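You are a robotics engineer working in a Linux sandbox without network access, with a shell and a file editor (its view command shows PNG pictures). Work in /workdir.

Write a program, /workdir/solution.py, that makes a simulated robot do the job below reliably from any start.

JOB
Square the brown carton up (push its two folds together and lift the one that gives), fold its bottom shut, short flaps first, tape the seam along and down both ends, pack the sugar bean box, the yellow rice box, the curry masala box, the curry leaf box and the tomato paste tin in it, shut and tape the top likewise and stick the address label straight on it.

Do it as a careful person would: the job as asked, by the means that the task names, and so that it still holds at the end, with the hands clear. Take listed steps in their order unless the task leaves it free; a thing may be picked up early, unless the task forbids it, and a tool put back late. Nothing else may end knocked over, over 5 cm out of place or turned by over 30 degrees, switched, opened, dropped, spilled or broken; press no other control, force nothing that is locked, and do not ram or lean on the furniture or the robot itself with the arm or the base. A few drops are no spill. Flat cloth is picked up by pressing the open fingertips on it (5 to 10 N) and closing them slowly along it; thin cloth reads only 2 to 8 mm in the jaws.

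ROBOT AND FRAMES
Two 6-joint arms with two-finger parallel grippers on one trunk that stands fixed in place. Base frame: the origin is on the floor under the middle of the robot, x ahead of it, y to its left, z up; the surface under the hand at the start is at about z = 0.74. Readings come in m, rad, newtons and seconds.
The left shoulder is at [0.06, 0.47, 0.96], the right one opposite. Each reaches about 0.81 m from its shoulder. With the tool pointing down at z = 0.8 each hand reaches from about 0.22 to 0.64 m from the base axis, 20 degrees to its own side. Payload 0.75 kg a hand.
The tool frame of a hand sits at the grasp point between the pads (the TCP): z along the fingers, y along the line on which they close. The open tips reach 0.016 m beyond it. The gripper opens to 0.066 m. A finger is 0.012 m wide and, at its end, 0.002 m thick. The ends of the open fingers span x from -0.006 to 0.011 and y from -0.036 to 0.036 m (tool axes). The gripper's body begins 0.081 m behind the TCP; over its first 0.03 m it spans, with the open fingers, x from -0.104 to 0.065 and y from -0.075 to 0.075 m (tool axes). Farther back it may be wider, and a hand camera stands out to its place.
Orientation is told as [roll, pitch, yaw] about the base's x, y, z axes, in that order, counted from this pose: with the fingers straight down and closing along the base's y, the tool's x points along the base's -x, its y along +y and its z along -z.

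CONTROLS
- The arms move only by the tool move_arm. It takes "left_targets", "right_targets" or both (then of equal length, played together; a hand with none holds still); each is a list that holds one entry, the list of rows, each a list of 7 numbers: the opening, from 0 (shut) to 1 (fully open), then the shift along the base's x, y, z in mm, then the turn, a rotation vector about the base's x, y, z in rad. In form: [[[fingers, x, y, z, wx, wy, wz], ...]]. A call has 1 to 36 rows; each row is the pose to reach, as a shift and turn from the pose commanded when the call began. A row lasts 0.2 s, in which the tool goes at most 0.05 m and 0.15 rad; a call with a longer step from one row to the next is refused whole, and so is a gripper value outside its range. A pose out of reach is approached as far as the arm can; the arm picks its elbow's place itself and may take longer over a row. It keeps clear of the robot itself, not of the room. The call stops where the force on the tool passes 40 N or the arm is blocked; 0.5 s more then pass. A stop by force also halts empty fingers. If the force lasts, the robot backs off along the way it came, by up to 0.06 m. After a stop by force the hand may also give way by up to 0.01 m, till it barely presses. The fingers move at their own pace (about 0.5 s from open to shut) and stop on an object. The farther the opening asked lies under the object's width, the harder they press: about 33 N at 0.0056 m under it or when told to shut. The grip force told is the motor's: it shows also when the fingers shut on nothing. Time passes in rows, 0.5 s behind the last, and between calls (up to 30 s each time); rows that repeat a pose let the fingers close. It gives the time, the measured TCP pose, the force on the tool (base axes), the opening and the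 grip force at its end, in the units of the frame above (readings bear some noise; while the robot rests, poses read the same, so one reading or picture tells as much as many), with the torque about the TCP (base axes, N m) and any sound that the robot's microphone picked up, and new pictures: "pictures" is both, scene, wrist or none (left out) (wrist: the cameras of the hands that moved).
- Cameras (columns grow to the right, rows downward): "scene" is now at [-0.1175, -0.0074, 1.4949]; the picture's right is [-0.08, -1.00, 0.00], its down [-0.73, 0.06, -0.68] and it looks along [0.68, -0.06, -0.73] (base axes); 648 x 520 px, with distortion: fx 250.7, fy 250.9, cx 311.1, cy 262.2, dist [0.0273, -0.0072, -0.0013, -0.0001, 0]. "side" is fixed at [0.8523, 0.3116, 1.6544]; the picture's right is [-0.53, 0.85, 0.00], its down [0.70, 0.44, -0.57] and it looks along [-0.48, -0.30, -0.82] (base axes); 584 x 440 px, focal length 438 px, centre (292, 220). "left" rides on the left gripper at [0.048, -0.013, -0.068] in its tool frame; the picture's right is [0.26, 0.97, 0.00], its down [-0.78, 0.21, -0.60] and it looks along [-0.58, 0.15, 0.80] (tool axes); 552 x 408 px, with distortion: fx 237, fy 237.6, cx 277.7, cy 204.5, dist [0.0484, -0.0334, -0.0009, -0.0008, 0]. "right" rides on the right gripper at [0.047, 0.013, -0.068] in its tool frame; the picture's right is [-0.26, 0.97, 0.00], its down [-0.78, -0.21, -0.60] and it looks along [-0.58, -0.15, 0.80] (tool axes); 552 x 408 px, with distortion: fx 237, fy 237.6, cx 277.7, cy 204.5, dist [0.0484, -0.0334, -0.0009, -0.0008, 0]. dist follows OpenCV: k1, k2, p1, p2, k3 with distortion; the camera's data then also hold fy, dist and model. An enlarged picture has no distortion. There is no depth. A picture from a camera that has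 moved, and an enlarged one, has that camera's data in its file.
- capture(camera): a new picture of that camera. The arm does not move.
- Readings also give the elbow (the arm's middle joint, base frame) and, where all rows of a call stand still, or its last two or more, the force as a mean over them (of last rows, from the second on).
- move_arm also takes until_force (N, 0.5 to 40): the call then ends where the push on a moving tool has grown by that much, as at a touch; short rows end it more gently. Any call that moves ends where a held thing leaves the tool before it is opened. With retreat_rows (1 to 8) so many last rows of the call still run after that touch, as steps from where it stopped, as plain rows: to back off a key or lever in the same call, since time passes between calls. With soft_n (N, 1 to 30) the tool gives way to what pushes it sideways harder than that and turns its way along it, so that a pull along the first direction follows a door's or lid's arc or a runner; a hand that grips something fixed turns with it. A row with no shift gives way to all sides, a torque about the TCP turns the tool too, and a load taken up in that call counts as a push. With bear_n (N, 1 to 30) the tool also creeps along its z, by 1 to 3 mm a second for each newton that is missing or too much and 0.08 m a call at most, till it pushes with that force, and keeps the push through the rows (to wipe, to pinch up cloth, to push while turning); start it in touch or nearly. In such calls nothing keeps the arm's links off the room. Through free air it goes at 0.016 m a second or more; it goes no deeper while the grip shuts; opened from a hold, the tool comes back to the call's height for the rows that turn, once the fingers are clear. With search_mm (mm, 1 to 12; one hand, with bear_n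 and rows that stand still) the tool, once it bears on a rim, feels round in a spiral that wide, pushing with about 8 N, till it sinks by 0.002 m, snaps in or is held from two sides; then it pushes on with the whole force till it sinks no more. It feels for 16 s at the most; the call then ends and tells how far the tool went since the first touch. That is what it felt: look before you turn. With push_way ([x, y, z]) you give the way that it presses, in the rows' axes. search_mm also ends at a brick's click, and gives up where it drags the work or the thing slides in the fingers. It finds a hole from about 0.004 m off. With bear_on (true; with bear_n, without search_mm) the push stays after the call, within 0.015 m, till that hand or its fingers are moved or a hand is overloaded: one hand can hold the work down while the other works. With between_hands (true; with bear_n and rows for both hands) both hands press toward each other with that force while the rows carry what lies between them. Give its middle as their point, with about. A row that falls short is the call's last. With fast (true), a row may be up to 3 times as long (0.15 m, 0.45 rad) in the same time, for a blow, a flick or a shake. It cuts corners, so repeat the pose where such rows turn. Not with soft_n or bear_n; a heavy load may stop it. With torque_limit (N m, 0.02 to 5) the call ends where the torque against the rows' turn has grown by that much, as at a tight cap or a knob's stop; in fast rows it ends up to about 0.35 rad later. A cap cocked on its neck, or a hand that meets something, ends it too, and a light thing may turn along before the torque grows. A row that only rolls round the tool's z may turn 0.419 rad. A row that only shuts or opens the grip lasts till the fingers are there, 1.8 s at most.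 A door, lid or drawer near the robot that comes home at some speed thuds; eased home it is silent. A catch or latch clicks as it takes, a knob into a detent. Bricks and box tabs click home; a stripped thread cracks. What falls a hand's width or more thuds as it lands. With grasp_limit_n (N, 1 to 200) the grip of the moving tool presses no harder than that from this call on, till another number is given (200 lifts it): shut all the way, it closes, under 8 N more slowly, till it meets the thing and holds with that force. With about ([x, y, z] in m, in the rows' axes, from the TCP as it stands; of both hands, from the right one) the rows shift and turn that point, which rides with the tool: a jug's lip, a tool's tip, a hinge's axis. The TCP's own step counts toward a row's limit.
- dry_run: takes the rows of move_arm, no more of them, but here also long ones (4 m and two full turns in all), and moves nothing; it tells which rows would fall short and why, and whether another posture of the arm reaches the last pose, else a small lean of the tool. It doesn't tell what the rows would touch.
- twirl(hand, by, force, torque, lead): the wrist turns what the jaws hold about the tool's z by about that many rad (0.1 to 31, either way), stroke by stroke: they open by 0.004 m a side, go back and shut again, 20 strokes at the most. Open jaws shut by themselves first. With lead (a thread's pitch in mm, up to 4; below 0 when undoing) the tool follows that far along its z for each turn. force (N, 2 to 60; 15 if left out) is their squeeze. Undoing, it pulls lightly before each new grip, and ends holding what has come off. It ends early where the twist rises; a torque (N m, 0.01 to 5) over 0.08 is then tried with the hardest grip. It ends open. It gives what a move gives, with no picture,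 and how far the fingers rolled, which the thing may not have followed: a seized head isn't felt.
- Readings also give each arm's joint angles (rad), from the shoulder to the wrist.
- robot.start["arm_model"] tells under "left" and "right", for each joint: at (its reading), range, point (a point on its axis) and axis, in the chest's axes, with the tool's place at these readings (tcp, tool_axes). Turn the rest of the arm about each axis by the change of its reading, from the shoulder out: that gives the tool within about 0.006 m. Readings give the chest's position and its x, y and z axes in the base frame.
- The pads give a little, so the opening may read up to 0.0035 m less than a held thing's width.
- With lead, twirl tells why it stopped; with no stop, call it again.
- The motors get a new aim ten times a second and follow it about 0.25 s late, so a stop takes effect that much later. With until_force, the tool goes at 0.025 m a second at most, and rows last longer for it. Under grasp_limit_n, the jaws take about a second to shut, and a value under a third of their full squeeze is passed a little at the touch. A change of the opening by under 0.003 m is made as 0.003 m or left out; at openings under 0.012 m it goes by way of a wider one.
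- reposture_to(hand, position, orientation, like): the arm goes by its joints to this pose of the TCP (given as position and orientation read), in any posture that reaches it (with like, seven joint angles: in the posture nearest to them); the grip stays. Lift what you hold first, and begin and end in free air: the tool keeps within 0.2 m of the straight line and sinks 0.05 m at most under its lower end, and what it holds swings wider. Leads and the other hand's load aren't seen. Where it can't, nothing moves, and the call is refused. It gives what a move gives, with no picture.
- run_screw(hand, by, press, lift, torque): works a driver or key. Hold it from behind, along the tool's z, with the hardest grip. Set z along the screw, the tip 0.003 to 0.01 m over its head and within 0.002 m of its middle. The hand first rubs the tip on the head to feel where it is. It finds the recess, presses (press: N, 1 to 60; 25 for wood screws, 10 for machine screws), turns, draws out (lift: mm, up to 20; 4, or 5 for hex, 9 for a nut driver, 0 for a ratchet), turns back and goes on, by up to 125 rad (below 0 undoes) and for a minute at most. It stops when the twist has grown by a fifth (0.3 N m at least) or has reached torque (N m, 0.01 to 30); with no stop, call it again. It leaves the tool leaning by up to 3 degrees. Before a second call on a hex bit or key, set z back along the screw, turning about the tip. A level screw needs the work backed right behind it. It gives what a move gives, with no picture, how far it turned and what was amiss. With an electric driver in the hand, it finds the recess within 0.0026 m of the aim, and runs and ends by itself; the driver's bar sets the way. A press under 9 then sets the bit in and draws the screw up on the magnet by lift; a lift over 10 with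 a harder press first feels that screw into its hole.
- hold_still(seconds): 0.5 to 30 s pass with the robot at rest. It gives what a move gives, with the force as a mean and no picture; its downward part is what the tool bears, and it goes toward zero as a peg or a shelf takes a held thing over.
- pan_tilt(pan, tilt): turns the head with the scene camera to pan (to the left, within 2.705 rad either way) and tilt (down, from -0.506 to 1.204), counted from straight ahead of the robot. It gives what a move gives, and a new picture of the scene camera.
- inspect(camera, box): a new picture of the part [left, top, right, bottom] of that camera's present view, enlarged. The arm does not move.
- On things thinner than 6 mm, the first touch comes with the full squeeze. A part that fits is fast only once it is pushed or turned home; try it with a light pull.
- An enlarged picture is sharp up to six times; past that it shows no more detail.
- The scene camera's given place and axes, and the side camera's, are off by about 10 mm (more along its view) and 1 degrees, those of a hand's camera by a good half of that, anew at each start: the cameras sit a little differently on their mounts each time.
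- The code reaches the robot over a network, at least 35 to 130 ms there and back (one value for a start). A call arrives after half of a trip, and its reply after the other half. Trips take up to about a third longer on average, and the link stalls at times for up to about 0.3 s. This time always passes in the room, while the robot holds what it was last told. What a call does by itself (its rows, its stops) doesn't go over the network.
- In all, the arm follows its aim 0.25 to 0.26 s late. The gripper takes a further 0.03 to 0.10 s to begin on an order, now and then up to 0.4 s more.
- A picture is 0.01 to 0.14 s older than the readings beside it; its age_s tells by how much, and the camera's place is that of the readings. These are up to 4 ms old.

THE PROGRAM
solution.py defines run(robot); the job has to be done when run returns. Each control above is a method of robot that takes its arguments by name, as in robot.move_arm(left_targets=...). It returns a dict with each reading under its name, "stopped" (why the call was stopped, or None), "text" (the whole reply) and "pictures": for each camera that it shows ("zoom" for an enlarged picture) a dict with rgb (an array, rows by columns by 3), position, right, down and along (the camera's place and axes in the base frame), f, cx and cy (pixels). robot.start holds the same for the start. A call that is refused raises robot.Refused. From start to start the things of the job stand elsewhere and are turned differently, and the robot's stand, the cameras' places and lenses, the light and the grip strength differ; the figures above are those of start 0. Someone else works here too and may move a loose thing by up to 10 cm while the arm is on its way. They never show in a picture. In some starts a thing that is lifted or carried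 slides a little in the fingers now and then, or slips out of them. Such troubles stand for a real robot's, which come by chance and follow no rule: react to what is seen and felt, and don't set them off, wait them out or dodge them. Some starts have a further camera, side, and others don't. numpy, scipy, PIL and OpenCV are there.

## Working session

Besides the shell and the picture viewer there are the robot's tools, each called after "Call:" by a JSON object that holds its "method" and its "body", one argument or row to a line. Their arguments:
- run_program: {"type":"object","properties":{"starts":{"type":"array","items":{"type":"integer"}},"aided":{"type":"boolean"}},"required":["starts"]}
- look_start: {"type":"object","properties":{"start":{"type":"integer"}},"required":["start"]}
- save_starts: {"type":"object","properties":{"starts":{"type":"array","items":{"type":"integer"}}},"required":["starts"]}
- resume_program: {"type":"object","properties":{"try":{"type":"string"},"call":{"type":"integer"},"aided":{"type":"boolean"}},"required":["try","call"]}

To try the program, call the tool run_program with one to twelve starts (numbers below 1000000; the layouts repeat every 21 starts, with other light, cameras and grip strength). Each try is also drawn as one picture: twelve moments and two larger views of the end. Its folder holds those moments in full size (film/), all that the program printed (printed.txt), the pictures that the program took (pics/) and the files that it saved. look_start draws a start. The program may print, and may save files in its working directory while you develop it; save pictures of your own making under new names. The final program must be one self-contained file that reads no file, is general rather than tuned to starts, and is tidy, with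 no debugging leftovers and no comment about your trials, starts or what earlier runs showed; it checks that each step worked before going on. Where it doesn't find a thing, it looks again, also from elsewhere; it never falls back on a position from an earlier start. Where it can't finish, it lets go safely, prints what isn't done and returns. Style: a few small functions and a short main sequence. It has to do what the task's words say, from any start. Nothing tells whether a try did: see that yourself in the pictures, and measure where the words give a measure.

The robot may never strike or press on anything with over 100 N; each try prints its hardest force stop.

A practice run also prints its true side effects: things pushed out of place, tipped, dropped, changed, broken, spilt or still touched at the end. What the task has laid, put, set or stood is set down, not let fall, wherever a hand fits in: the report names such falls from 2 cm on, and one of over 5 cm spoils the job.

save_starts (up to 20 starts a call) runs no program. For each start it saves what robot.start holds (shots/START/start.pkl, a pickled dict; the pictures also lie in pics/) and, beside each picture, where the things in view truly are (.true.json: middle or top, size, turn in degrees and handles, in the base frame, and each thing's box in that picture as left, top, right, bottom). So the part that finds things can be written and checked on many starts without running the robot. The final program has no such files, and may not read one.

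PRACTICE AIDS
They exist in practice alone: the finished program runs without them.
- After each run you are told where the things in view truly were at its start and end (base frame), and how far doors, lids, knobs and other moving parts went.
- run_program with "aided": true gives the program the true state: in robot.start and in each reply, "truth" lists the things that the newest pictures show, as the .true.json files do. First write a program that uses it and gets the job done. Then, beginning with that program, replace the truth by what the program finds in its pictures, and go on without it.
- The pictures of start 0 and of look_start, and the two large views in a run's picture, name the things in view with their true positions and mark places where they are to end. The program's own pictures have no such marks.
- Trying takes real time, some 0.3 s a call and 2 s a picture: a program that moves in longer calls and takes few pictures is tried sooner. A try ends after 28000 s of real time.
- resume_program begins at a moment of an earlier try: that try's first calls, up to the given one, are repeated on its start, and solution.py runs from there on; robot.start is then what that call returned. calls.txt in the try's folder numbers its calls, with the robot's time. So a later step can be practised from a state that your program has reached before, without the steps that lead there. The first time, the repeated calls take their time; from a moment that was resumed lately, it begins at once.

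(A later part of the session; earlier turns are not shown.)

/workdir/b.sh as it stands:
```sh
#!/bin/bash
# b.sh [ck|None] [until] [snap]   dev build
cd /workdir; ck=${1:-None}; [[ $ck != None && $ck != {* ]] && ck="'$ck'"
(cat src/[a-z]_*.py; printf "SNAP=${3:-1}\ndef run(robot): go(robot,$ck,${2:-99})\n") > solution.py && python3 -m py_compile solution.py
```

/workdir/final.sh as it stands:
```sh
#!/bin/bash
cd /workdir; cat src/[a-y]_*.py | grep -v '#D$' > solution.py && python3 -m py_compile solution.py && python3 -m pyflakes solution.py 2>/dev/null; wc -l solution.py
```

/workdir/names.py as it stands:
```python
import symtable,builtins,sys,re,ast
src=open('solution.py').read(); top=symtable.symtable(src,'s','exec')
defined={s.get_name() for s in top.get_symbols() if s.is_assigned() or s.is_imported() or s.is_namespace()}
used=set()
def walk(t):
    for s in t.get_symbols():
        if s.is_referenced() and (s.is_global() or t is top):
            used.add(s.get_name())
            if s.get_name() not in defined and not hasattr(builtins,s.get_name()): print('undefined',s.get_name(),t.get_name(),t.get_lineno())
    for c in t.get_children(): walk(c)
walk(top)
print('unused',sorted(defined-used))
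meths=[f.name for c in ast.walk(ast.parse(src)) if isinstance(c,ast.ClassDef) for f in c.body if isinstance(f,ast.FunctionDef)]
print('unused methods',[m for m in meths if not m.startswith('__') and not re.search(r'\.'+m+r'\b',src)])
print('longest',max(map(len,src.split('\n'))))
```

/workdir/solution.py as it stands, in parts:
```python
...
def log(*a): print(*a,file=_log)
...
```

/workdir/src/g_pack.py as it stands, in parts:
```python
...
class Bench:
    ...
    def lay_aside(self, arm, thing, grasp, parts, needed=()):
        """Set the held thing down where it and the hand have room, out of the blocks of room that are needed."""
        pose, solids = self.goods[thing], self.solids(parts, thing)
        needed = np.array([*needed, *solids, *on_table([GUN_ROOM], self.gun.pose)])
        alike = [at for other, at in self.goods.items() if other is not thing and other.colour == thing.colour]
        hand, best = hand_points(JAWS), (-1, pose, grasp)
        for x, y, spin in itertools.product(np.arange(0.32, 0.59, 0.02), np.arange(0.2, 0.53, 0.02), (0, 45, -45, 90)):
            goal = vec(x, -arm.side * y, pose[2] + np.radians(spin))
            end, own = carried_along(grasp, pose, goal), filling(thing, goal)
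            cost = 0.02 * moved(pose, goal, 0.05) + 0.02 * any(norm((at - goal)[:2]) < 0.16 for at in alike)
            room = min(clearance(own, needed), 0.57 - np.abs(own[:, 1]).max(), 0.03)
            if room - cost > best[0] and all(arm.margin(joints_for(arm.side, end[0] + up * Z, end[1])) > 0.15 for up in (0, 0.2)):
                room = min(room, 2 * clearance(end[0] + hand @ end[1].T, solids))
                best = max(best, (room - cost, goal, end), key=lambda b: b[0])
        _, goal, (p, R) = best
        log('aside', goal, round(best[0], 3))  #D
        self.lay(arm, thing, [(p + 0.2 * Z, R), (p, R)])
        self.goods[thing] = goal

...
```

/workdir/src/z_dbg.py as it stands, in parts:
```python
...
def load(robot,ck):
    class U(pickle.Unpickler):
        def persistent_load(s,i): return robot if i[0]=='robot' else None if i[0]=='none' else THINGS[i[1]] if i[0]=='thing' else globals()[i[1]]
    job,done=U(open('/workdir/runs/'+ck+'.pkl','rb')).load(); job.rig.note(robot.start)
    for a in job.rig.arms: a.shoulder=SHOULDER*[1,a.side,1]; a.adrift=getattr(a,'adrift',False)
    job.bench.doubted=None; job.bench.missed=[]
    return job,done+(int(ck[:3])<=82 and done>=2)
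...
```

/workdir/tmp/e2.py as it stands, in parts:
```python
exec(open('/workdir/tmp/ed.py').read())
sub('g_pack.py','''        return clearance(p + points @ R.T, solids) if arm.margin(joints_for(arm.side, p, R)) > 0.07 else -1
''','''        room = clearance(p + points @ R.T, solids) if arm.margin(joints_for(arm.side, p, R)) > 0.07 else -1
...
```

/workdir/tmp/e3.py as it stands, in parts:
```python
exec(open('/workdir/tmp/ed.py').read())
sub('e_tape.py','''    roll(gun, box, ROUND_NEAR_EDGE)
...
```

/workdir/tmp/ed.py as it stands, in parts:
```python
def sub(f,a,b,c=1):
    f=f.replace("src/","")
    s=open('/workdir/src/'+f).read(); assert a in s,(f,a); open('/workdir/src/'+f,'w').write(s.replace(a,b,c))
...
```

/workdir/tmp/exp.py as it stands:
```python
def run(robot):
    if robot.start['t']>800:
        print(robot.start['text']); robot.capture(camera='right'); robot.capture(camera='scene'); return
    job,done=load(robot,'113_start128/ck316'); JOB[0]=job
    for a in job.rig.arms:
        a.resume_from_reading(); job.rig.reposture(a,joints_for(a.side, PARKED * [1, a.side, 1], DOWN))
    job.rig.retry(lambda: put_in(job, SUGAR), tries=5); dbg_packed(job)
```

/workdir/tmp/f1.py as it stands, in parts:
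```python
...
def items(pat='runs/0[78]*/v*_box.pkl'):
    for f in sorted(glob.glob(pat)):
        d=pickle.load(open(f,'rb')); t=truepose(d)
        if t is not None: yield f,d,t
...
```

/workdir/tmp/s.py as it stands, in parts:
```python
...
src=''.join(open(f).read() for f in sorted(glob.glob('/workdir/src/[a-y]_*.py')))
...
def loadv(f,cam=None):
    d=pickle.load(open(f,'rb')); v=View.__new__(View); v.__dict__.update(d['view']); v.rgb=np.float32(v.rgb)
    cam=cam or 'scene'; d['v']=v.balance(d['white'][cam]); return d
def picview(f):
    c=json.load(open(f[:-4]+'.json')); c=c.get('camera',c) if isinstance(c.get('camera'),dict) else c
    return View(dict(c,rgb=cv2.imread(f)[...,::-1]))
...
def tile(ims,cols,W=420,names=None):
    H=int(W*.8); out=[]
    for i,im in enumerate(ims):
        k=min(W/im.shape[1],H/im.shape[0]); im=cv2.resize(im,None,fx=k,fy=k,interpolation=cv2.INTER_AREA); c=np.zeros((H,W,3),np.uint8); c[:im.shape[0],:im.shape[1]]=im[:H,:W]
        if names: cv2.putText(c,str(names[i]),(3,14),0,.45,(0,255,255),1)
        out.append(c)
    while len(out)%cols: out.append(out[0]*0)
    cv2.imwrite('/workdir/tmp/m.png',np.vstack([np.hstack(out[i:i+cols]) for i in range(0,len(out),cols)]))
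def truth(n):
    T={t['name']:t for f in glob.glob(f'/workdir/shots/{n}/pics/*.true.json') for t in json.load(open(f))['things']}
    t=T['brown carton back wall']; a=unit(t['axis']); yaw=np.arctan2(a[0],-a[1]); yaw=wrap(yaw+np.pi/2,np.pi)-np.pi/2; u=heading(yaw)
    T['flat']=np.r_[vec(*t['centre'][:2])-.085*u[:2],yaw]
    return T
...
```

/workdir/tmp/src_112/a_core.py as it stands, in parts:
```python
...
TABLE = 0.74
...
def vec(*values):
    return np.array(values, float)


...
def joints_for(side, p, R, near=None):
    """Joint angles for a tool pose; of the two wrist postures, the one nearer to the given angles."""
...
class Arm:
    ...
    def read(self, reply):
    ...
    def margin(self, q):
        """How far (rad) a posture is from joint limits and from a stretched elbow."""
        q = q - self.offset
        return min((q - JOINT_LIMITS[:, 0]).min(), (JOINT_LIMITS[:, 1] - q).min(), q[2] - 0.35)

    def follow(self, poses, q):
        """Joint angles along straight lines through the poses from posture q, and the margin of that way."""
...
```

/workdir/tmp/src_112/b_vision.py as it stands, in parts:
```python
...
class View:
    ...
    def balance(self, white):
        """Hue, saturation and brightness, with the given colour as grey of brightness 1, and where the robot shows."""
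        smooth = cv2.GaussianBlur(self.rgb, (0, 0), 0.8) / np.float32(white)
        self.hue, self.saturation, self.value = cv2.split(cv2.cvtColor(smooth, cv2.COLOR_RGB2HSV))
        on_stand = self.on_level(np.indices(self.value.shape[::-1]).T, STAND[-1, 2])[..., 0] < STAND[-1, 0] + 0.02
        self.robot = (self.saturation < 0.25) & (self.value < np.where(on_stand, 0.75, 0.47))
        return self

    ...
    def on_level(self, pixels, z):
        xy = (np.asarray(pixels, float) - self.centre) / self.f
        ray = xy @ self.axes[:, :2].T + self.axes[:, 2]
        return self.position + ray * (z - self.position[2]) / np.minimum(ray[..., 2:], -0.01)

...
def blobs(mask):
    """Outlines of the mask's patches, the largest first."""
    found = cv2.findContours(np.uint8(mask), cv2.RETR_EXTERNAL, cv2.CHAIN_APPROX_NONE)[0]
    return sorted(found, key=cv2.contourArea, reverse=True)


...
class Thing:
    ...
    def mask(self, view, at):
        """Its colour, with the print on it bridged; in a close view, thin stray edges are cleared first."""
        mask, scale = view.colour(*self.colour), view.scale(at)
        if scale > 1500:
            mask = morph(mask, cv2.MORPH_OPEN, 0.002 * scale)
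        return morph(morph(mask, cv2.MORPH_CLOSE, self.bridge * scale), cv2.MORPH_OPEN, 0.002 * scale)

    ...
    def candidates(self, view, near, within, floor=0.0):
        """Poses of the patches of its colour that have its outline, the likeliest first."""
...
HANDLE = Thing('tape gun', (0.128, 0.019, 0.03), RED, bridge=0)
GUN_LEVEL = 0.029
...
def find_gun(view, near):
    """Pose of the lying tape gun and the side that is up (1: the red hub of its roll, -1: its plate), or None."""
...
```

View /workdir/tmp/m.png

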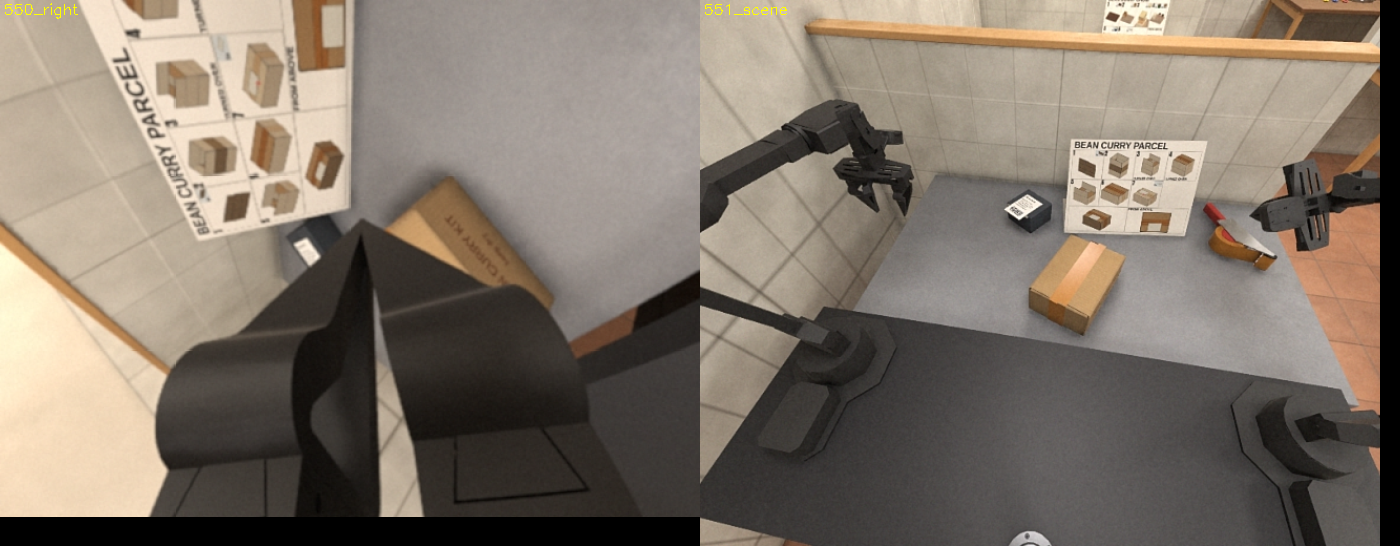

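```bash
cd /workdir; cat > tmp/e1.py <<'E'
exec(open('/workdir/tmp/ed.py').read())
sub('g_pack.py','''            if room - cost > best[0] and all(arm.margin(joints_for(arm.side, end[0] + up * Z, end[1])) > 0.15 for up in (0, 0.2)):
''','''            if room - cost > best[0] and arm.follow([end], joints_for(arm.side, end[0] + 0.2 * Z, end[1]))[1] > 0.15:
''')
E
python3 tmp/e1.py; grep -n "GUN_RED\b" src/b_vision.py | head; sed -n '/^GUN_LEVEL/,/^class Thing/p' src/b_vision.py | head -90; sed -n '/^class Eyes/,/^def calibrate/p' src/c_eyes.py; grep -n "^PLACES" src/*.py; ls runs/112_start131/pics | tail -24 | tr '\n' ' '
```

```text
340:GUN_RED = [block((-0.064, 0.064), (-0.0093, 0.0093), (-0.0147, 0.0147)), drum(0.124, 0.027, 0.0372, (0.024,))]
347:    parts = [part + GUN_LEVEL * Z for part in GUN_RED]
GUN_LEVEL = 0.029
GUN_RED = [block((-0.064, 0.064), (-0.0093, 0.0093), (-0.0147, 0.0147)), drum(0.124, 0.027, 0.0372, (0.024,))]
LABEL = Thing('address label', (0.114, 0.076, 0.001), (0, 181, -1, 0.25, 1.3), bridge=0.012)
FEEDER_TOP = 0.0745


def track_gun(view, pose):
    """Pose of the lying tape gun near a guess, and the share of its red parts' outline that is found."""
    parts = [part + GUN_LEVEL * Z for part in GUN_RED]
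    return fit([view], [view.colour(*RED)], lambda x: on_table(parts, x), pose, vec(0.02, 0.02, 0.2), (0.02, 0.01, 0.005, 0.004))


def find_gun(view, near):
    """Pose of the lying tape gun and the side that is up (1: the red hub of its roll, -1: its plate), or None."""
    def share(pose, side, radius, colour):
        pixels = view.project(on_table([drum(0.124, 0.027 * side, radius, (0.053,))], pose)[0])
        return sample(view.colour(*colour), pixels).mean()

    for handle in HANDLE.candidates(view, near, 0.35, GUN_LEVEL - 0.015):
        poses = [vec(*handle[:2], wrap(handle[2] + about)) for about in (0, np.pi)]
        for pose, support in (track_gun(view, pose) for pose in poses):
            if support > 0.5 and share(pose, 1, 0.028, RED) > 0.7:
                return pose, 1
        for pose in poses:
            if share(pose, -1, 0.046, TAPE) > 0.25 and 0.1 < share(pose, -1, 0.03, RED) < 0.6:
                return pose, -1
    return None


def find_label(view, near):
    """Pose of the label on its feeder, heading away from its free end, or None."""
    pose = next(LABEL.candidates(view, near, 0.3, FEEDER_TOP), None)
    return None if pose is None else vec(*pose[:2], wrap(pose[2], np.pi))
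class Eyes:
    """The cameras, with their true places as far as they are known."""

    def __init__(self, rig):
        self.rig = rig
        self.whole = View(rig.robot.start['pictures']['scene'])
        self.white = {'scene': table_colour([self.whole])}
        self.fix = {name: np.zeros(6) for name in ('scene', 'left', 'right')}
        self.mount = {}
        for arm in rig.arms:
            view = View(rig.robot.start['pictures'][arm.name])
            self.mount[arm.name] = (arm.read_R.T @ (view.position - arm.read_p), arm.read_R.T @ view.axes)

    def on_head(self, view, fix):
        return view.placed(view.position + fix[:3], turn(fix[3:]) @ view.axes)

    def on_hand(self, view, name, p, R, fix):
        position, axes = self.mount[name]
        return view.placed(p + R @ (position + fix[:3]), R @ turn(fix[3:]) @ axes)

    def scene(self, at=SPOT, half=0.3):
        """The scene camera's view, enlarged to so many metres either side of a point."""
        whole = self.on_head(self.whole, self.fix['scene'])
        middle, reach = whole.project(at), half * whole.scale(at) * whole.size / whole.size[0]
        box = np.r_[np.maximum(middle - reach, 0), np.minimum(middle + reach, whole.size)]
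        view = View(self.rig.call('inspect', camera='scene', box=[int(b) for b in box])['pictures']['zoom'])
        return self.on_head(view, self.fix['scene']).balance(self.white['scene'])

    def hand(self, arm):
        view = View(self.rig.call('capture', camera=arm.name)['pictures'][arm.name])
        view = self.on_hand(view, arm.name, arm.p, arm.R, self.fix[arm.name])
        return view.balance(self.white[arm.name]) if arm.name in self.white else view

    def aimed(self, arm, target, along, distance, up):
        """The tool pose at which the hand's camera looks at a point."""
        position, axes = self.mount[arm.name]
        R = tool(along, -up) @ axes.T
        return target - distance * unit(along) - R @ position, R

    def glance(self, arm, at, along, distance):
        """A place as a hand sees it."""
        self.rig.sweep(arm, joints_for(arm.side, *self.aimed(arm, at, along, distance, arm.outward(at - distance * unit(along)))))
        view = self.hand(arm)
        self.rig.park(arm)
        return view

    def free_hand(self, at):
        return min(self.rig.arms, key=lambda arm: (not self.rig.parked(arm), arm.side * (at[1] + 0.05)))

    def from_above(self, at):
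        """A place as the nearer free hand sees it, beyond its fingers."""
        arm = self.free_hand(at)
        out = arm.outward(at)
        lean = np.interp((at - arm.shoulder) @ out, (0.2, 0.5), (-0.35, 0.2))
        return self.glance(arm, at - 0.08 * out, lean * out - Z, 0.4)

    def from_ahead(self, at):
        """The table's near edge, which the robot's stand hides from the head, as a hand sees it looking back."""
        arm = self.free_hand(at)
        return self.glance(arm, vec(0.18, -arm.side * max(abs(at[1]), 0.15), TABLE), -0.7 * X - Z, 0.43)

    def seek(self, name, find, half, *stages, also=()):
        """What find(view, place) gives first, looking at each stage's places from the head and then from a hand."""
        for places in stages:
            for look, at in itertools.product((lambda at: self.scene(at, half), *also, self.from_above), places):
                found = find(look(at), at)
                if found is not None:
                    return found
        raise Failed(f'the {name} was not found')


def survey(rig, eyes, arm, middle, dice, count=12):
    """Pictures of the flat carton from varied postures of one arm, each with its joint readings."""
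    postures = []
    for _ in range(20000):
        along = heading(dice.uniform(0, 2 * np.pi)) * dice.uniform(0, 1.3) - Z
        p, R = eyes.aimed(arm, middle + vec(*dice.uniform(-0.05, 0.05, 2), 0), along, dice.uniform(0.27, 0.38), dice.randn(3))
        q = joints_for(arm.side, p, R)
        if len(postures) >= count / 2:
            q = wrap(q * [1, 1, 1, 1, -1, 1] + [0, 0, 0, np.pi, 0, np.pi])
        if arm.margin(q) > 0.15 and all(0.15 < at[0] < 0.52 and at[1] * arm.side < 0.15 and at[2] > 0.95
                                        for at in (p, p - 0.2 * R[:, 2])):
            postures.append(q)
        if len(postures) == count:
            break
    shots = []
    while postures:
        q = postures.pop(int(np.argmin([norm(q - arm.q) for q in postures])))
        try:
            rig.reposture(arm, q)
        except rig.robot.Refused:
            continue
        shots.append((eyes.hand(arm), arm, arm.q - arm.offset))
    rig.park(arm)
    white = eyes.white.setdefault(arm.name, table_colour([view for view, _, _ in shots]))
    return [(view.balance(white), arm, q) for view, arm, q in shots]


def locate_flat(eyes, guess=None, reaches=(0.05, 0.03, 0.015, 0.008, 0.004)):
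    """The flat carton's pose, and the view that shows it."""
    guess = find_flat(eyes.scene(half=0.5)) if guess is None else guess
    view = eyes.scene(vec(*guess[:2], TABLE), 0.3)
    return fit([view], [card_mask(view)], flat, guess, vec(0.03, 0.03, 0.1), reaches)[0], view


def still_flat(eyes, pose):
    """Whether the flat carton still lies at a pose."""
    seen, view = locate_flat(eyes, pose)
    log('still flat', round(moved(pose, seen, 0.2), 4), round(agreement(view, card_mask(view), flat(seen)), 2))  #D
    return moved(pose, seen, 0.2) < 0.005 and agreement(view, card_mask(view), flat(seen)) > 0.6


def moved(before, after, reach):
    """How far a thing that reaches so far from its middle has moved between two poses."""
    return norm(vec(*(after - before)[:2], reach * wrap(after[2] - before[2])))


def calibrate(rig, eyes):
src/c_eyes.py:6:PLACES = [vec(x, y, TABLE) for y in (0.36, 0.12, -0.36, -0.12) for x in (0.33, 0.56)]
678_zoom.json 678_zoom.png 679_zoom.json 679_zoom.png 680_zoom.json 680_zoom.png 681_zoom.json 681_zoom.png 683_right.json 683_right.png 686_right.json 686_right.png 689_right.json 689_right.png 692_right.json 692_right.png 696_left.json 696_left.png 699_left.json 699_left.png 702_left.json 702_left.png 705_left.json 705_left.png 
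```

```bash
cd /workdir; ls runs/112_start131/pics/*.png | tail -22 | xargs -n1 basename | tr '\n' ' '; python3 - <<'E'
exec(open('/workdir/tmp/s.py').read())
fs=sorted(glob.glob('runs/112_start131/pics/*.png'))[-18:-3]
tile([cv2.imread(f) for f in fs],5,380,[f[-13:] for f in fs])
E
sed -n '/^class Thing/,/^SUGAR/p' src/b_vision.py; grep -n "^HANDLE\|^RED\|^TAPE\|^BENCH\|^TABLE_" src/*.py
```

```text
658_left.png 661_left.png 665_left.png 668_left.png 670_zoom.png 672_right.png 674_zoom.png 675_zoom.png 676_zoom.png 677_zoom.png 678_zoom.png 679_zoom.png 680_zoom.png 681_zoom.png 683_right.png 686_right.png 689_right.png 692_right.png 696_left.png 699_left.png 702_left.png 705_left.png class Thing:
    """A loose thing, known by its size and main colour."""

    def __init__(self, name, size, colour, bridge=0.026):
        self.name, self.size, self.colour, self.bridge = name, vec(*size), colour, bridge
        self.round = size[0] == size[1]

    def shape(self, pose, view, floor=0.0):
        """The coloured part: a whole box, or the side of a tin that faces the camera."""
        length, width, height = self.size
        if not self.round:
            return [solid(self.size, pose, floor)]
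        to = view.position[:2] - pose[:2]
        angles = np.linspace(-0.95, 0.95, 9) * np.arccos(min(width / 2 / norm(to), 0.9))
        return on_table([vec(*[0.49 * width * heading(a) + (floor + z) * Z for a in pair for z in (0.003, height - 0.003)])
                         for pair in zip(angles, angles[1:])], (*pose[:2], np.arctan2(to[1], to[0])))

    def mask(self, view, at):
        """Its colour, with the print on it bridged; in a close view, thin stray edges are cleared first."""
        mask, scale = view.colour(*self.colour), view.scale(at)
        if scale > 1500:
            mask = morph(mask, cv2.MORPH_OPEN, 0.002 * scale)
        return morph(morph(mask, cv2.MORPH_CLOSE, self.bridge * scale), cv2.MORPH_OPEN, 0.002 * scale)

    def track(self, view, pose, floor=0.0):
        """Its pose (x, y, yaw) if it lies about where it is expected, else None."""
        mask, expected = self.mask(view, vec(*pose[:2], TABLE + floor)), painted(view, self.shape(pose, view, floor))
        if not self.round:
            patches = [cv2.fillConvexPoly(np.zeros_like(mask), np.int32(hull(blob)), 1) for blob in blobs(mask)[:12]]
            mask = max(patches, key=lambda patch: np.sum(patch & expected), default=mask)
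        pose, support = fit([view], [mask], lambda x: self.shape(x, view, floor), pose, vec(0.02, 0.02, 0.3), (0.012, 0.008, 0.005))
        self.dbg = support  #D
        return pose if support > 0.45 else None

    def has_top(self, view, pose):
        """Whether its top shows where it should: the bare lid of a tin, or a box's white stripe."""
        length, width, height = self.size
        pixels = view.project(on_table([lattice((-0.35 * length, 0.35 * length), (-0.35 * width, 0.35 * width),
                                                (height, height), step=0.004)], pose)[0])
        bare = (sample(view.saturation, pixels) < 0.3) & view.shows(pixels)
        return bare.mean() > 0.9 if self.round else np.mean(bare & (sample(view.value, pixels) > 1)) > 0.1

    def candidates(self, view, near, within, floor=0.0):
        """Poses of the patches of its colour that have its outline, the likeliest first."""
        near = vec(*near[:2], TABLE + floor + self.size[2] / 2)
        found = []
        for blob in blobs(self.mask(view, near))[:12]:
            ring = hull(blob + 0.5)
            middle = view.on_level((ring.min(0) + ring.max(0)) / 2, near[2])
            if not 0.1 < middle[0] < 0.76 or norm(middle - near) > within or not view.shows(ring, 1).all():
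                continue
            likeness = []
            for yaw in np.radians(np.arange(0, 10 if self.round else 180, 10)):
                model = hull(view.project(np.concatenate(self.shape(vec(*middle[:2], yaw), view, floor))))
                shift = (ring.min(0) + ring.max(0) - model.min(0) - model.max(0)) / 2
                common = cv2.intersectConvexConvex(ring, model + shift)[0]
                likeness.append((common / (cv2.contourArea(ring) + cv2.contourArea(model) - common),
                                 *view.on_level(view.project(middle) + shift, near[2])[:2], yaw))
            found.append(max(likeness))
        poses = (self.track(view, vec(*pose), floor) for score, *pose in sorted(found, reverse=True)
                 if score > (0.45 if self.round else 0.6))
        return (pose for pose in poses if pose is not None)

    def find(self, view, near):
        """Its pose on the table, or None."""
        return next((pose for pose in self.candidates(view, near, 0.35) if self.has_top(view, pose)), None)


RED, TAPE = (2, 11, 0.4), (28, 11, 0.58)
SUGAR = Thing('sugar bean box', (0.11, 0.056, 0.042), RED)
src/b_vision.py:331:RED, TAPE = (2, 11, 0.4), (28, 11, 0.58)
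src/b_vision.py:338:HANDLE = Thing('tape gun', (0.128, 0.019, 0.03), RED, bridge=0)
```

View /workdir/tmp/m.png

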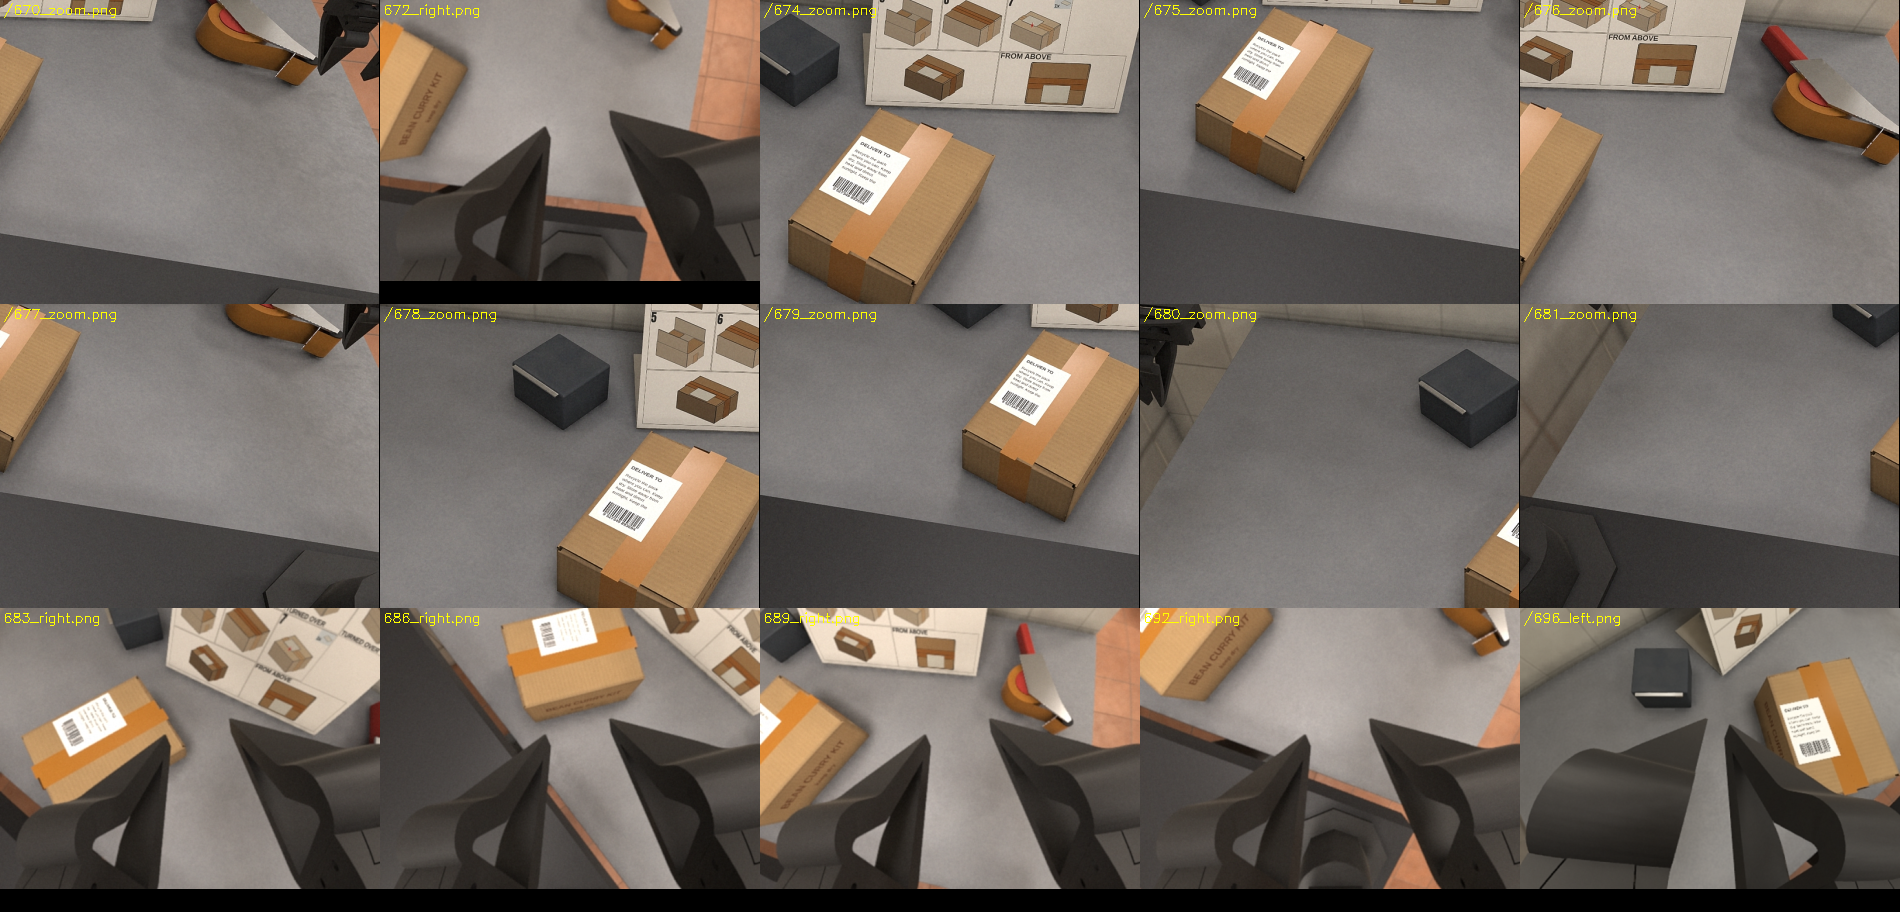

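```bash
cd /workdir; python3 - <<'E'
exec(open('/workdir/tmp/s.py').read().replace("exec('\\n'","src=src.replace('middle[0] < 0.76','middle[0] < 0.86');exec('\\n'"))
d=loadv(sorted(glob.glob('runs/113_start131/v*_box.pkl'))[-1]) if 0 else None
ws=sorted(glob.glob('runs/113_start131/v*.pkl')); W=pickle.load(open(ws[-1],'rb'))['white']
for f,cam in (('676_zoom','scene'),('689_right','right')):
    v=picview(f'runs/112_start131/pics/{f}.png').balance(W[cam])
    print(f,list(HANDLE.candidates(v,vec(.56,-.36,TABLE),.35,GUN_LEVEL-.015)),find_gun(v,vec(.56,-.36,TABLE)))
    print([v.on_level(b.mean(0),TABLE+.03) for b in blobs(HANDLE.mask(v,vec(.56,-.36,TABLE)))[:3]])
T=truth(5); print({k:(t['centre'],t.get('size')) for k,t in T.items() if k!='flat' and 'carton' not in k})
E
grep -n "def let_go" -A12 src/*.py; cat src/i_main.py
```

```text
676_zoom [] None
[array([[ 0.773, -0.508,  0.77 ]]), array([[ 0.67 , -0.531,  0.77 ]]), array([[ 0.849, -0.27 ,  0.77 ]])]
689_right [] None
[array([[ 0.799, -0.506,  0.77 ]]), array([[ 0.677, -0.518,  0.77 ]])]
{'sugar bean box': ([0.434, 0.272, 0.761], [0.11, 0.056, 0.042]), 'yellow rice box': ([0.271, 0.239, 0.761], [0.11, 0.056, 0.042]), 'curry masala box': ([0.317, 0.415, 0.755], [0.085, 0.05, 0.03]), 'curry leaf box': ([0.436, 0.432, 0.754], [0.08, 0.046, 0.028]), 'tomato paste tin': ([0.244, -0.338, 0.759], [0.054, 0.054, 0.038]), 'address label': ([0.675, 0.171, 0.815], [0.076, 0.114, 0.0])}
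src/d_erect.py:177:def let_go(rig, *arms):
src/d_erect.py-178-    """Open the fingers and draw them up off what they held."""
src/d_erect.py-179-    rig.move({arm: [(None, None, 0.5)] for arm in arms}, hold=2)
src/d_erect.py-180-    rig.move({arm: [(arm.aim_p + 0.06 * Z, tool(-Z, arm.aim_R[:, 1]))] for arm in arms}, speed=0.08)
src/d_erect.py-181-    rig.park(*arms)
src/d_erect.py-182-
src/d_erect.py-183-
src/d_erect.py-184-def plan_standing(rig, pose):
src/d_erect.py-185-    """Both hands' ways from the short bottom flaps of the lying carton till it stands, and its pose then."""
src/d_erect.py-186-    centre, yaw = vec(*pose[:2], TABLE), pose[2]
src/d_erect.py-187-    u, n = heading(yaw), heading(yaw + np.pi / 2)
src/d_erect.py-188-    swing_room = max(STAND[-1, 0] + 0.19 + 0.12 * abs(u[0]) - centre[0], 0) * X
src/d_erect.py-189-


# ---------------------------------------------------------------- the job

def get_ready(job):
    job.rig.park()
    calibrate(job.rig, job.eyes)
    job.gun = Gun(job.rig, job.eyes)
    job.bench = Bench(job.rig, job.eyes, job.gun)


STEPS = (('finding the carton', get_ready, 2),
         ('squaring the carton up', square_up, 1),
         ('standing it up', stand_up, 3),
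         ('turning it to the working place', turn_endwise, 3),
         ('folding the short bottom flaps', fold_short, 3),
         ('shutting and taping the bottom', lambda job: tape_shut(job, upturned), 3),
         ('clearing the tape gun away', lambda job: job.gun.bring_home(), 3),
         ('tipping the carton on end', tip_on_end, 3),
         ('setting it upright', set_upright, 3),
         ('packing the goods', pack, 1),
         ('shutting the top', fold_top, 3),
         ('taping the top', lambda job: tape_shut(job, closing), 3),
         ('sticking the label on', stick_label, 1),
         ('putting the tape gun back', lambda job: job.gun.bring_home(), 3))


def run(robot):
    job = Job(robot)
    for done, (_, step, tries) in enumerate(STEPS):
        try:
            job.rig.retry(lambda: step(job), tries=tries)
        except Failed as trouble:
            with contextlib.suppress(Failed, robot.Refused):
                job.rig.withdraw()
            print(f'Stopped: {trouble}. Not done:', ', '.join(name for name, _, _ in STEPS[done:]))
            return
    print('The carton is packed, taped and labelled.')
```

```bash
cd /workdir; for d in $(ls -d runs/*/ | sort -V | awk -F'[/_]' '$2>=70'); do f=$d/log.txt; [ -f $f ] || continue; grep -q "right hand): the held thing left\|gun slipped" $f && { echo "== $d"; grep -A14 "right hand): the held thing left\|gun slipped" $f | grep "TROUBLE\|STOP\|gun lies\|FAILED\| r p" | head -6 | cut -c1-170; tail -1 $f | cut -c1-100; }; done | head -90
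```

```text
== runs/070_start1/
[364]  STOP stopped in row 6 (right hand): the held thing left the tool; the commanded pose is now the measured one
[364] TROUBLE stopped in row 6 (right hand): the held thing left the tool; the commanded pose is now the measured one put_in:1658 pick:1609
[364]  r p[ 0.298 -0.25   0.863] dp[0 0 0] dR[0. 0. 0.] f[-2 -2  0] w0.0355 q[ 0.8  0.   2.2 -0.2  0.7  0.9]
[379] down r p[ 0.304 -0.248  0.774] dp[-1 -1  0] dR[-0.2  0.1  0.1] f[2 1 4] w0.0659 q[ 0.7  0.4  2.1  0.1  0.8 -2.6]
[389] set r p[ 0.368 -0.077  0.823] dp[-1 -1 -1] dR[-0.3  0.1 -0.2] f[1 1 2] w0.0534 q[ 0.9  0.9  1.  -0.1  1.6  2.9]
DONE
== runs/074_start11/
[505]  STOP stopped in row 17 (right hand): the held thing left the tool; the commanded pose is now the measured one
[505] TROUBLE stopped in row 17 (right hand): the held thing left the tool; the commanded pose is now the measured one tape_shut:1442 put_back:1343 sweep:362
[505]  r p[ 0.409 -0.399  1.042] dp[0 0 0] dR[0. 0. 0.] f[2 0 1] w0.0 q[ 0.2 -0.5  2.3 -0.   0.5 -2.6]
[517]  r p[ 0.369 -0.083  0.858] dp[1 0 0] dR[-0.1 -0.1 -0.3] f[0 0 3] w0.0 q[0.8 0.4 2.  0.9 0.3 1.9]
[544] pinch r p[ 0.309 -0.338  0.768] dp[ 1  0 -1] dR[-0.3  0.1  0. ] f[-3 -1  0] w0.0217 q[ 0.5  0.3  2.4 -0.   0.5 -2.7]
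[553]  STOP stopped in row 4 (right hand): the force on the tool passed its limit at 47 N (the readings are from after the stop); the commande
FAILED taping the top stopped in row 5 (right hand): the force on the tool passed its limit at 40 N 
== runs/080_start39/
[212]  STOP stopped in row 7 (right hand): the held thing left the tool; the commanded pose is now the measured one
[212] TROUBLE stopped in row 7 (right hand): the held thing left the tool; the commanded pose is now the measured one take:1402 sweep:362
[212]  r p[ 0.461 -0.363  0.915] dp[0 0 0] dR[0. 0. 0.] f[ 0  1 -1] w0.0 q[ 0.3 -0.   2.4 -0.2 -0.  -2.7]
[229] pinch r p[ 0.421 -0.364  0.762] dp[ 0 -1 -1] dR[-0.3  0.4 -0.1] f[-2  0  1] w0.0218 q[ 0.4  0.5  2.5 -2.9  0.6 -0.1]
FAILED shutting and taping the bottom stopped in row 4 (right hand): the force on the tool passed it
== runs/082_start48/
[396]  STOP stopped in row 5 (right hand): the held thing left the tool; the commanded pose is now the measured one
[396] TROUBLE stopped in row 5 (right hand): the held thing left the tool; the commanded pose is now the measured one take:1453 shift:374
[396]  r p[ 0.468 -0.485  0.818] dp[0 0 0] dR[0. 0. 0.] f[0 1 1] w0.0 q[-0.3  0.3  2.3 -1.5 -0.6 -2.4]
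gun lies [ 0.4283 -0.5093  0.5602] 1 home [ 0.4369 -0.5101  0.6156]
[413] pinch r p[ 0.466 -0.489  0.767] dp[ 4 -1  4] dR[-0.7 -0.4  0. ] f[-1  0  0] w0.0217 q[-0.3  0.5  2.3 -1.2 -0.6 -2.7]
[456]  STOP stopped in row 10 (right hand): the held thing left the tool; the commanded pose is now the measured one
FAILED taping the top the right hand cannot reach [ 0.69 -0.22  0.83]
== runs/082_start59/
[270]  STOP stopped in row 4 (right hand): the held thing left the tool; the commanded pose is now the measured one
gun lies [ 0.5689 -0.1538 -2.8419] 1 home [ 0.394  -0.3157  0.2633]
[282] TROUBLE the right hand cannot reach [ 0.61 -0.14  0.83] bring_home:1410 bring:1402 turn_over:1395 lead_by_handle:1376 reach:390
[282]  r p[ 0.329 -0.42   1.049] dp[-1  0 -1] dR[ 0.  -0.2 -0.1] f[-6 -1 -3] w0.02 q[ 0.2 -0.3  1.9 -0.   1.5  0.2]
gun lies [ 0.57   -0.1526 -2.8431] 1 home [ 0.394  -0.3157  0.2633]
FAILED clearing the tape gun away the right hand cannot reach [ 0.61 -0.14  0.83]
== runs/084_start48/
[396]  STOP stopped in row 5 (right hand): the held thing left the tool; the commanded pose is now the measured one
[396] TROUBLE stopped in row 5 (right hand): the held thing left the tool; the commanded pose is now the measured one take:1455 shift:374
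[396]  r p[ 0.467 -0.487  0.817] dp[0 0 0] dR[0. 0. 0.] f[-2  1  1] w0.0 q[-0.3  0.3  2.3 -1.5 -0.6 -2.4]
gun lies [ 0.4291 -0.5117  0.5624] 1 home [ 0.4369 -0.5101  0.6156]
[413] pinch r p[ 0.467 -0.49   0.768] dp[4 1 5] dR[-0.2 -1.2  0.5] f[ 0 -2  0] w0.0217 q[-0.3  0.5  2.3 -1.2 -0.6 -2.7]
[480]  STOP stopped in row 10 (right hand): the held thing left the tool; the commanded pose is now the measured one
FAILED the tape tore
== runs/092_start90/
[185]  STOP stopped in row 5 (right hand): the held thing left the tool; the commanded pose is now the measured one
[185] TROUBLE stopped in row 5 (right hand): the held thing left the tool; the commanded pose is now the measured one take:1542 shift:391
[185]  r p[ 0.469 -0.488  0.818] dp[0 0 0] dR[0. 0. 0.] f[0 1 1] w0.0 q[-0.3  0.4  2.3 -1.6 -0.6 -2.3]
gun lies [ 0.4343 -0.5226  0.6578] 1 home [ 0.4363 -0.511   0.6167]
[202] pinch r p[ 0.469 -0.499  0.765] dp[3 0 2] dR[ 0.3 -0.2  0.5] f[ 0  1 -2] w0.0217 q[-0.4  0.5  2.2 -1.5 -0.6 -2.6]
DONE
== runs/092_start92/
[248]  STOP stopped in row 19 (right hand): the held thing left the tool; the commanded pose is now the measured one
[260] TROUBLE the tape does not run down both ends tape_shut:1705 check_tape:1683
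[260]  r p[ 0.334 -0.417  1.048] dp[ 4  3 -2] dR[ 0.2  0.2 -0.3] f[6 2 2] w0.0201 q[ 0.2 -0.3  1.9  0.   1.5  0.2]
[574]  STOP stopped in row 5 (right hand): the held thing left the tool; the commanded pose is now the measured one
[574] TROUBLE stopped in row 5 (right hand): the held thing left the tool; the commanded pose is now the measured one take:1542 shift:391
[574]  r p[ 0.381 -0.349  0.817] dp[0 0 0] dR[0. 0. 0.] f[0 1 0] w0.0 q[ 0.5  0.2  2.6 -2.6  0.5 -0.2]
DONE
== runs/101_start102/
[473]  STOP stopped in row 5 (right hand): the held thing left the tool; the commanded pose is now the measured one
   sounds 
== runs/107_start114/
[218]  STOP stopped in row 5 (right hand): the held thing left the tool; the commanded pose is now the measured one
[218] TROUBLE stopped in row 5 (right hand): the held thing left the tool; the commanded pose is now the measured one take:1546 shift:393
[218]  r p[ 0.385 -0.378  0.818] dp[0 0 0] dR[0. 0. 0.] f[1 2 3] w0.0 q[ 0.4  0.2  2.7 -2.8  0.5 -0.2]
gun lies [ 0.3393 -0.4019  0.2093] 1 home [ 0.3433 -0.3878  0.2031]
[230] pinch r p[ 0.38  -0.393  0.763] dp[2 0 0] dR[-0.2 -0.5  0.1] f[-3 -1  6] w0.0222 q[ 0.2  0.4  2.7 -0.1 -0.8 -3. ]
DONE
== runs/107_start126/
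[229]  STOP stopped in row 1 (right hand): the held thing left the tool; the commanded pose is now the measured one
[229] TROUBLE stopped in row 1 (right hand): the held thing left the tool; the commanded pose is now the measured one take:1547 sweep:384
[229]  r p[ 0.407 -0.415  0.819] dp[0 0 0] dR[0. 0. 0.] f[0 0 1] w0.0 q[ 0.   0.2  2.6 -0.6 -0.5 -2.8]
gun lies [ 0.3576 -0.4381  0.3471] 1 home [ 0.3674 -0.427   0.3402]
[244] pinch r p[ 0.396 -0.423  0.763] dp[1 1 0] dR[-0.2 -0.3  0.4] f[-4  0  2] w0.0221 q[-0.   0.4  2.6 -0.5 -0.7 -3. ]
[434]  STOP stopped in row 6 (right hand): the held thing left the tool; the commanded pose is now the measured one
DONE
```

```bash
cd /workdir; grep -n "arm.follow(\[end\]" src/g_pack.py && ./x.sh tmp/exp.py
```

```text
221:            if room - cost > best[0] and arm.follow([end], joints_for(arm.side, end[0] + 0.2 * Z, end[1]))[1] > 0.15:
```

Call:
{"method": "resume_program", "body": {
  "try": "112_start128",
  "call": 326,
  "aided": true
}}

```text
start 128: the program ran to its end; ended at 617 s after 52 calls; force stops 0; side effects: none; picture: runs/119_start128/film.png
truly, at the start (base frame, m): brown carton middle [0.361, -0.011, 0.742], turned -81.0 degrees; sugar bean box middle [0.286, 0.218, 0.761], turned 17.0 degrees; brown carton inside top [0.317, -0.018, 0.828], turned -81.0 degrees; yellow rice box middle [0.464, 0.317, 0.761], turned -90.0 degrees; curry masala box middle [0.504, 0.194, 0.755], turned -90.0 degrees; curry leaf box middle [0.293, 0.375, 0.754], turned 109.0 degrees; tomato paste tin middle [0.293, -0.354, 0.759], turned -59.0 degrees; address label middle [0.635, 0.08, 0.815], turned -104.0 degrees; brown carton back wall middle [0.389, -0.179, 0.752], turned to 178.0 degrees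 (shut 90.0, open 0.0); brown carton back bottom flap middle [0.296, -0.194, 0.752], turned to 0.0 degrees (shut 90.0, open 0.0); brown carton front bottom flap middle [0.268, -0.027, 0.742], turned to 0.0 degrees (shut 90.0, open 0.0); brown carton left wall middle [0.355, 0.024, 0.749], turned to 2.0 degrees (shut 90.0, open 0.0); brown carton left bottom flap middle [0.266, 0.009, 0.749], turned to 0.0 degrees (shut 90.0, open 0.0); brown carton back top flap middle [0.481, -0.163, 0.752], turned to 0.0 degrees (shut 90.0, open 0.0); brown carton front top flap middle [0.453, 0.004, 0.742], turned to 0.0 degrees (shut 90.0, open 0.0); brown carton left top flap middle [0.444, 0.038, 0.749], turned to 0.0 degrees (shut 90.0, open 0.0)
truly, at the end (base frame, m): brown carton middle [0.365, -0.115, 0.792], turned 159.0 degrees; sugar bean box middle [0.336, -0.008, 0.768], turned -109.0 degrees; brown carton inside top [0.395, -0.033, 0.748], turned 159.0 degrees; yellow rice box middle [0.464, 0.317, 0.761], turned -90.0 degrees; curry masala box middle [0.504, 0.194, 0.755], turned -90.0 degrees; curry leaf box middle [0.293, 0.375, 0.754], turned 109.0 degrees; tomato paste tin middle [0.293, -0.354, 0.759], turned -59.0 degrees; address label middle [0.635, 0.08, 0.815], turned -104.0 degrees; red tape gun middle [0.39, -0.473, 0.769], turned -8.0 degrees; brown carton front top flap middle [0.356, -0.137, 0.879], turned to -34.1 degrees (shut 90.0, open 0.0); brown carton back top flap middle [0.429, 0.074, 0.878], turned to -35.7 degrees (shut 90.0, open 0.0); leaflet middle [0.676, -0.334, 0.873], turned -86.0 degrees; brown carton left top flap middle [0.507, -0.075, 0.882], turned to -0.0 degrees (shut 90.0, open 0.0); brown carton right top flap middle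 [0.278, 0.01, 0.882], turned to 0.0 degrees (shut 90.0, open 0.0)
truly, parts that move: brown carton back wall turns from 90 (shut) to 0 (open) degrees: 178 at the start, 92.2 to 178 on the way, 92.2 at the end; brown carton back bottom flap turns from 90 (shut) to 0 (open) degrees: 0 at the start, 0 to 90.3 on the way, 90.2 at the end; brown carton front bottom flap turns from 90 (shut) to 0 (open) degrees: 0 at the start, 0 to 90.2 on the way, 90.2 at the end; brown carton left wall turns from 90 (shut) to 0 (open) degrees: 2 at the start, 2 to 87.8 on the way, 87.8 at the end; brown carton left bottom flap turns from 90 (shut) to 0 (open) degrees: 0 at the start, 0 to 90 on the way, 90 at the end; brown carton back top flap turns from 90 (shut) to 0 (open) degrees: 0 at the start, -35.7 to 0 on the way, -35.7 at the end; brown carton front top flap turns from 90 (shut) to 0 (open) degrees: 0 at the start, -34.1 to 0 on the way, -34.1 at the end; brown carton left top flap turns from 90 (shut) to 0 (open) degrees: 0 at the start, 0 to 0 on the way, -0 at the end
```

```bash
cd /workdir; cut -c1-200 runs/119_start128/log.txt | grep -v "ftf=" | head -30; ./b.sh None 99 0; tail -2 solution.py
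```

```text
see opened [ 0.3904 -0.0303] [160.  -33.5 -34.5] 1.52 
sugar bean box [0.3298 0.1442 0.3173] left 0.01
  seen [0.3279 0.1418 0.3467] 0.81
[324] sugar bean box [[0.33, 0.144, 0.761], 18.0, 0]
[328] down l p[0.336 0.142 0.77 ] dp[-1 -1  2] dR[ 0.2  0.  -0.1] f[ 1 -1  3] w0.0661 q[ 0.5  0.9  1.5  0.8  1.4 -2.7]
[329] slack left 0.024
   in hand [7. 0. 4.] 19.0 1 0.0588
drop -1
aside [ 0.32    0.48   -0.4387] 0.023
   in hand [ 8. -2.  3.] -26.0 2 0.0588
[338] set l p[0.329 0.475 0.771] dp[1 0 4] dR[ 0.7 -0.2  1. ] f[-7 -1 14] w0.0591 q[ 0.1  0.7  1.8 -0.1  1.5  2.8]
   in hand [ 8. -0.  3.] -25.0 1 0.0591
[342] TROUBLE there is no room to put the sugar bean box in put_in:2056
[342]  l p[0.332 0.421 1.048] dp[ 2  1 -2] dR[0.4 0.6 0.5] f[ 6 -1  1] w0.065 q[ 0.2 -0.3  1.9 -0.   1.5  0.2]
[342]  r p[ 0.33 -0.42  1.05] dp[0 0 0] dR[-0.   0.2 -0.1] f[1 0 1] w0.0333 q[ 0.2 -0.3  1.9 -0.   1.5  0.2]
see opened [ 0.3903 -0.0301] [160.  -33.6 -34.3] 1.55 
sugar bean box [0.3225 0.4753 2.697 ] left 0.01
  seen [0.3227 0.4758 2.7037] 0.92
[349] sugar bean box [[0.324, 0.475, 0.761], -25.0, 0]
[352] down l p[0.326 0.475 0.777] dp[2 0 1] dR[-0.2  0.2 -0.7] f[-4  0  2] w0.065 q[-0.1  0.2  2.5  0.3  0.3 -0.8]
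   in hand [-2.  2.  1.] -25.0 0 0.0552
drop 0.01
   in hand [ 1.  0. -2.] -111.0 11 0.0552
[360] slack left 0.028
[362] set l p[ 0.34  -0.015  0.787] dp[ 2  1 -2] dR[-0.1  0.2  0.2] f[-5  7  2] w0.0552 q[ 0.9  1.1  0.8  0.3  1.5 -1. ]
   in hand [-0. -0. -3.] -110.0 16 0.0552
[364] slack left 0.032
('sugar bean b', array([0.059, 0.002, 0.021]), -109.0, 0) ('yellow rice ', array([0.049, 0.351, 0.014]), -90.0, 0) ('curry masala', array([-0.03 ,  0.249,  0.008]), -90.0, 0) ('curry leaf b', array([0
SNAP=0
def run(robot): go(robot,None,99)
```

```bash
cd /workdir; ./final.sh; python3 names.py; wc -l solution.py; grep -c "#D\|log(" solution.py; cp solution.py tmp/solution_120.py; tail -5 solution.py
```

```text
2184 solution.py
unused ['run']
unused methods []
longest 138
2184 solution.py
0
            with contextlib.suppress(Failed, robot.Refused):
                job.rig.withdraw()
            print(f'Stopped: {trouble}. Not done:', ', '.join(name for name, _, _ in STEPS[done:]))
            return
    print('The carton is packed, taped and labelled.')
```

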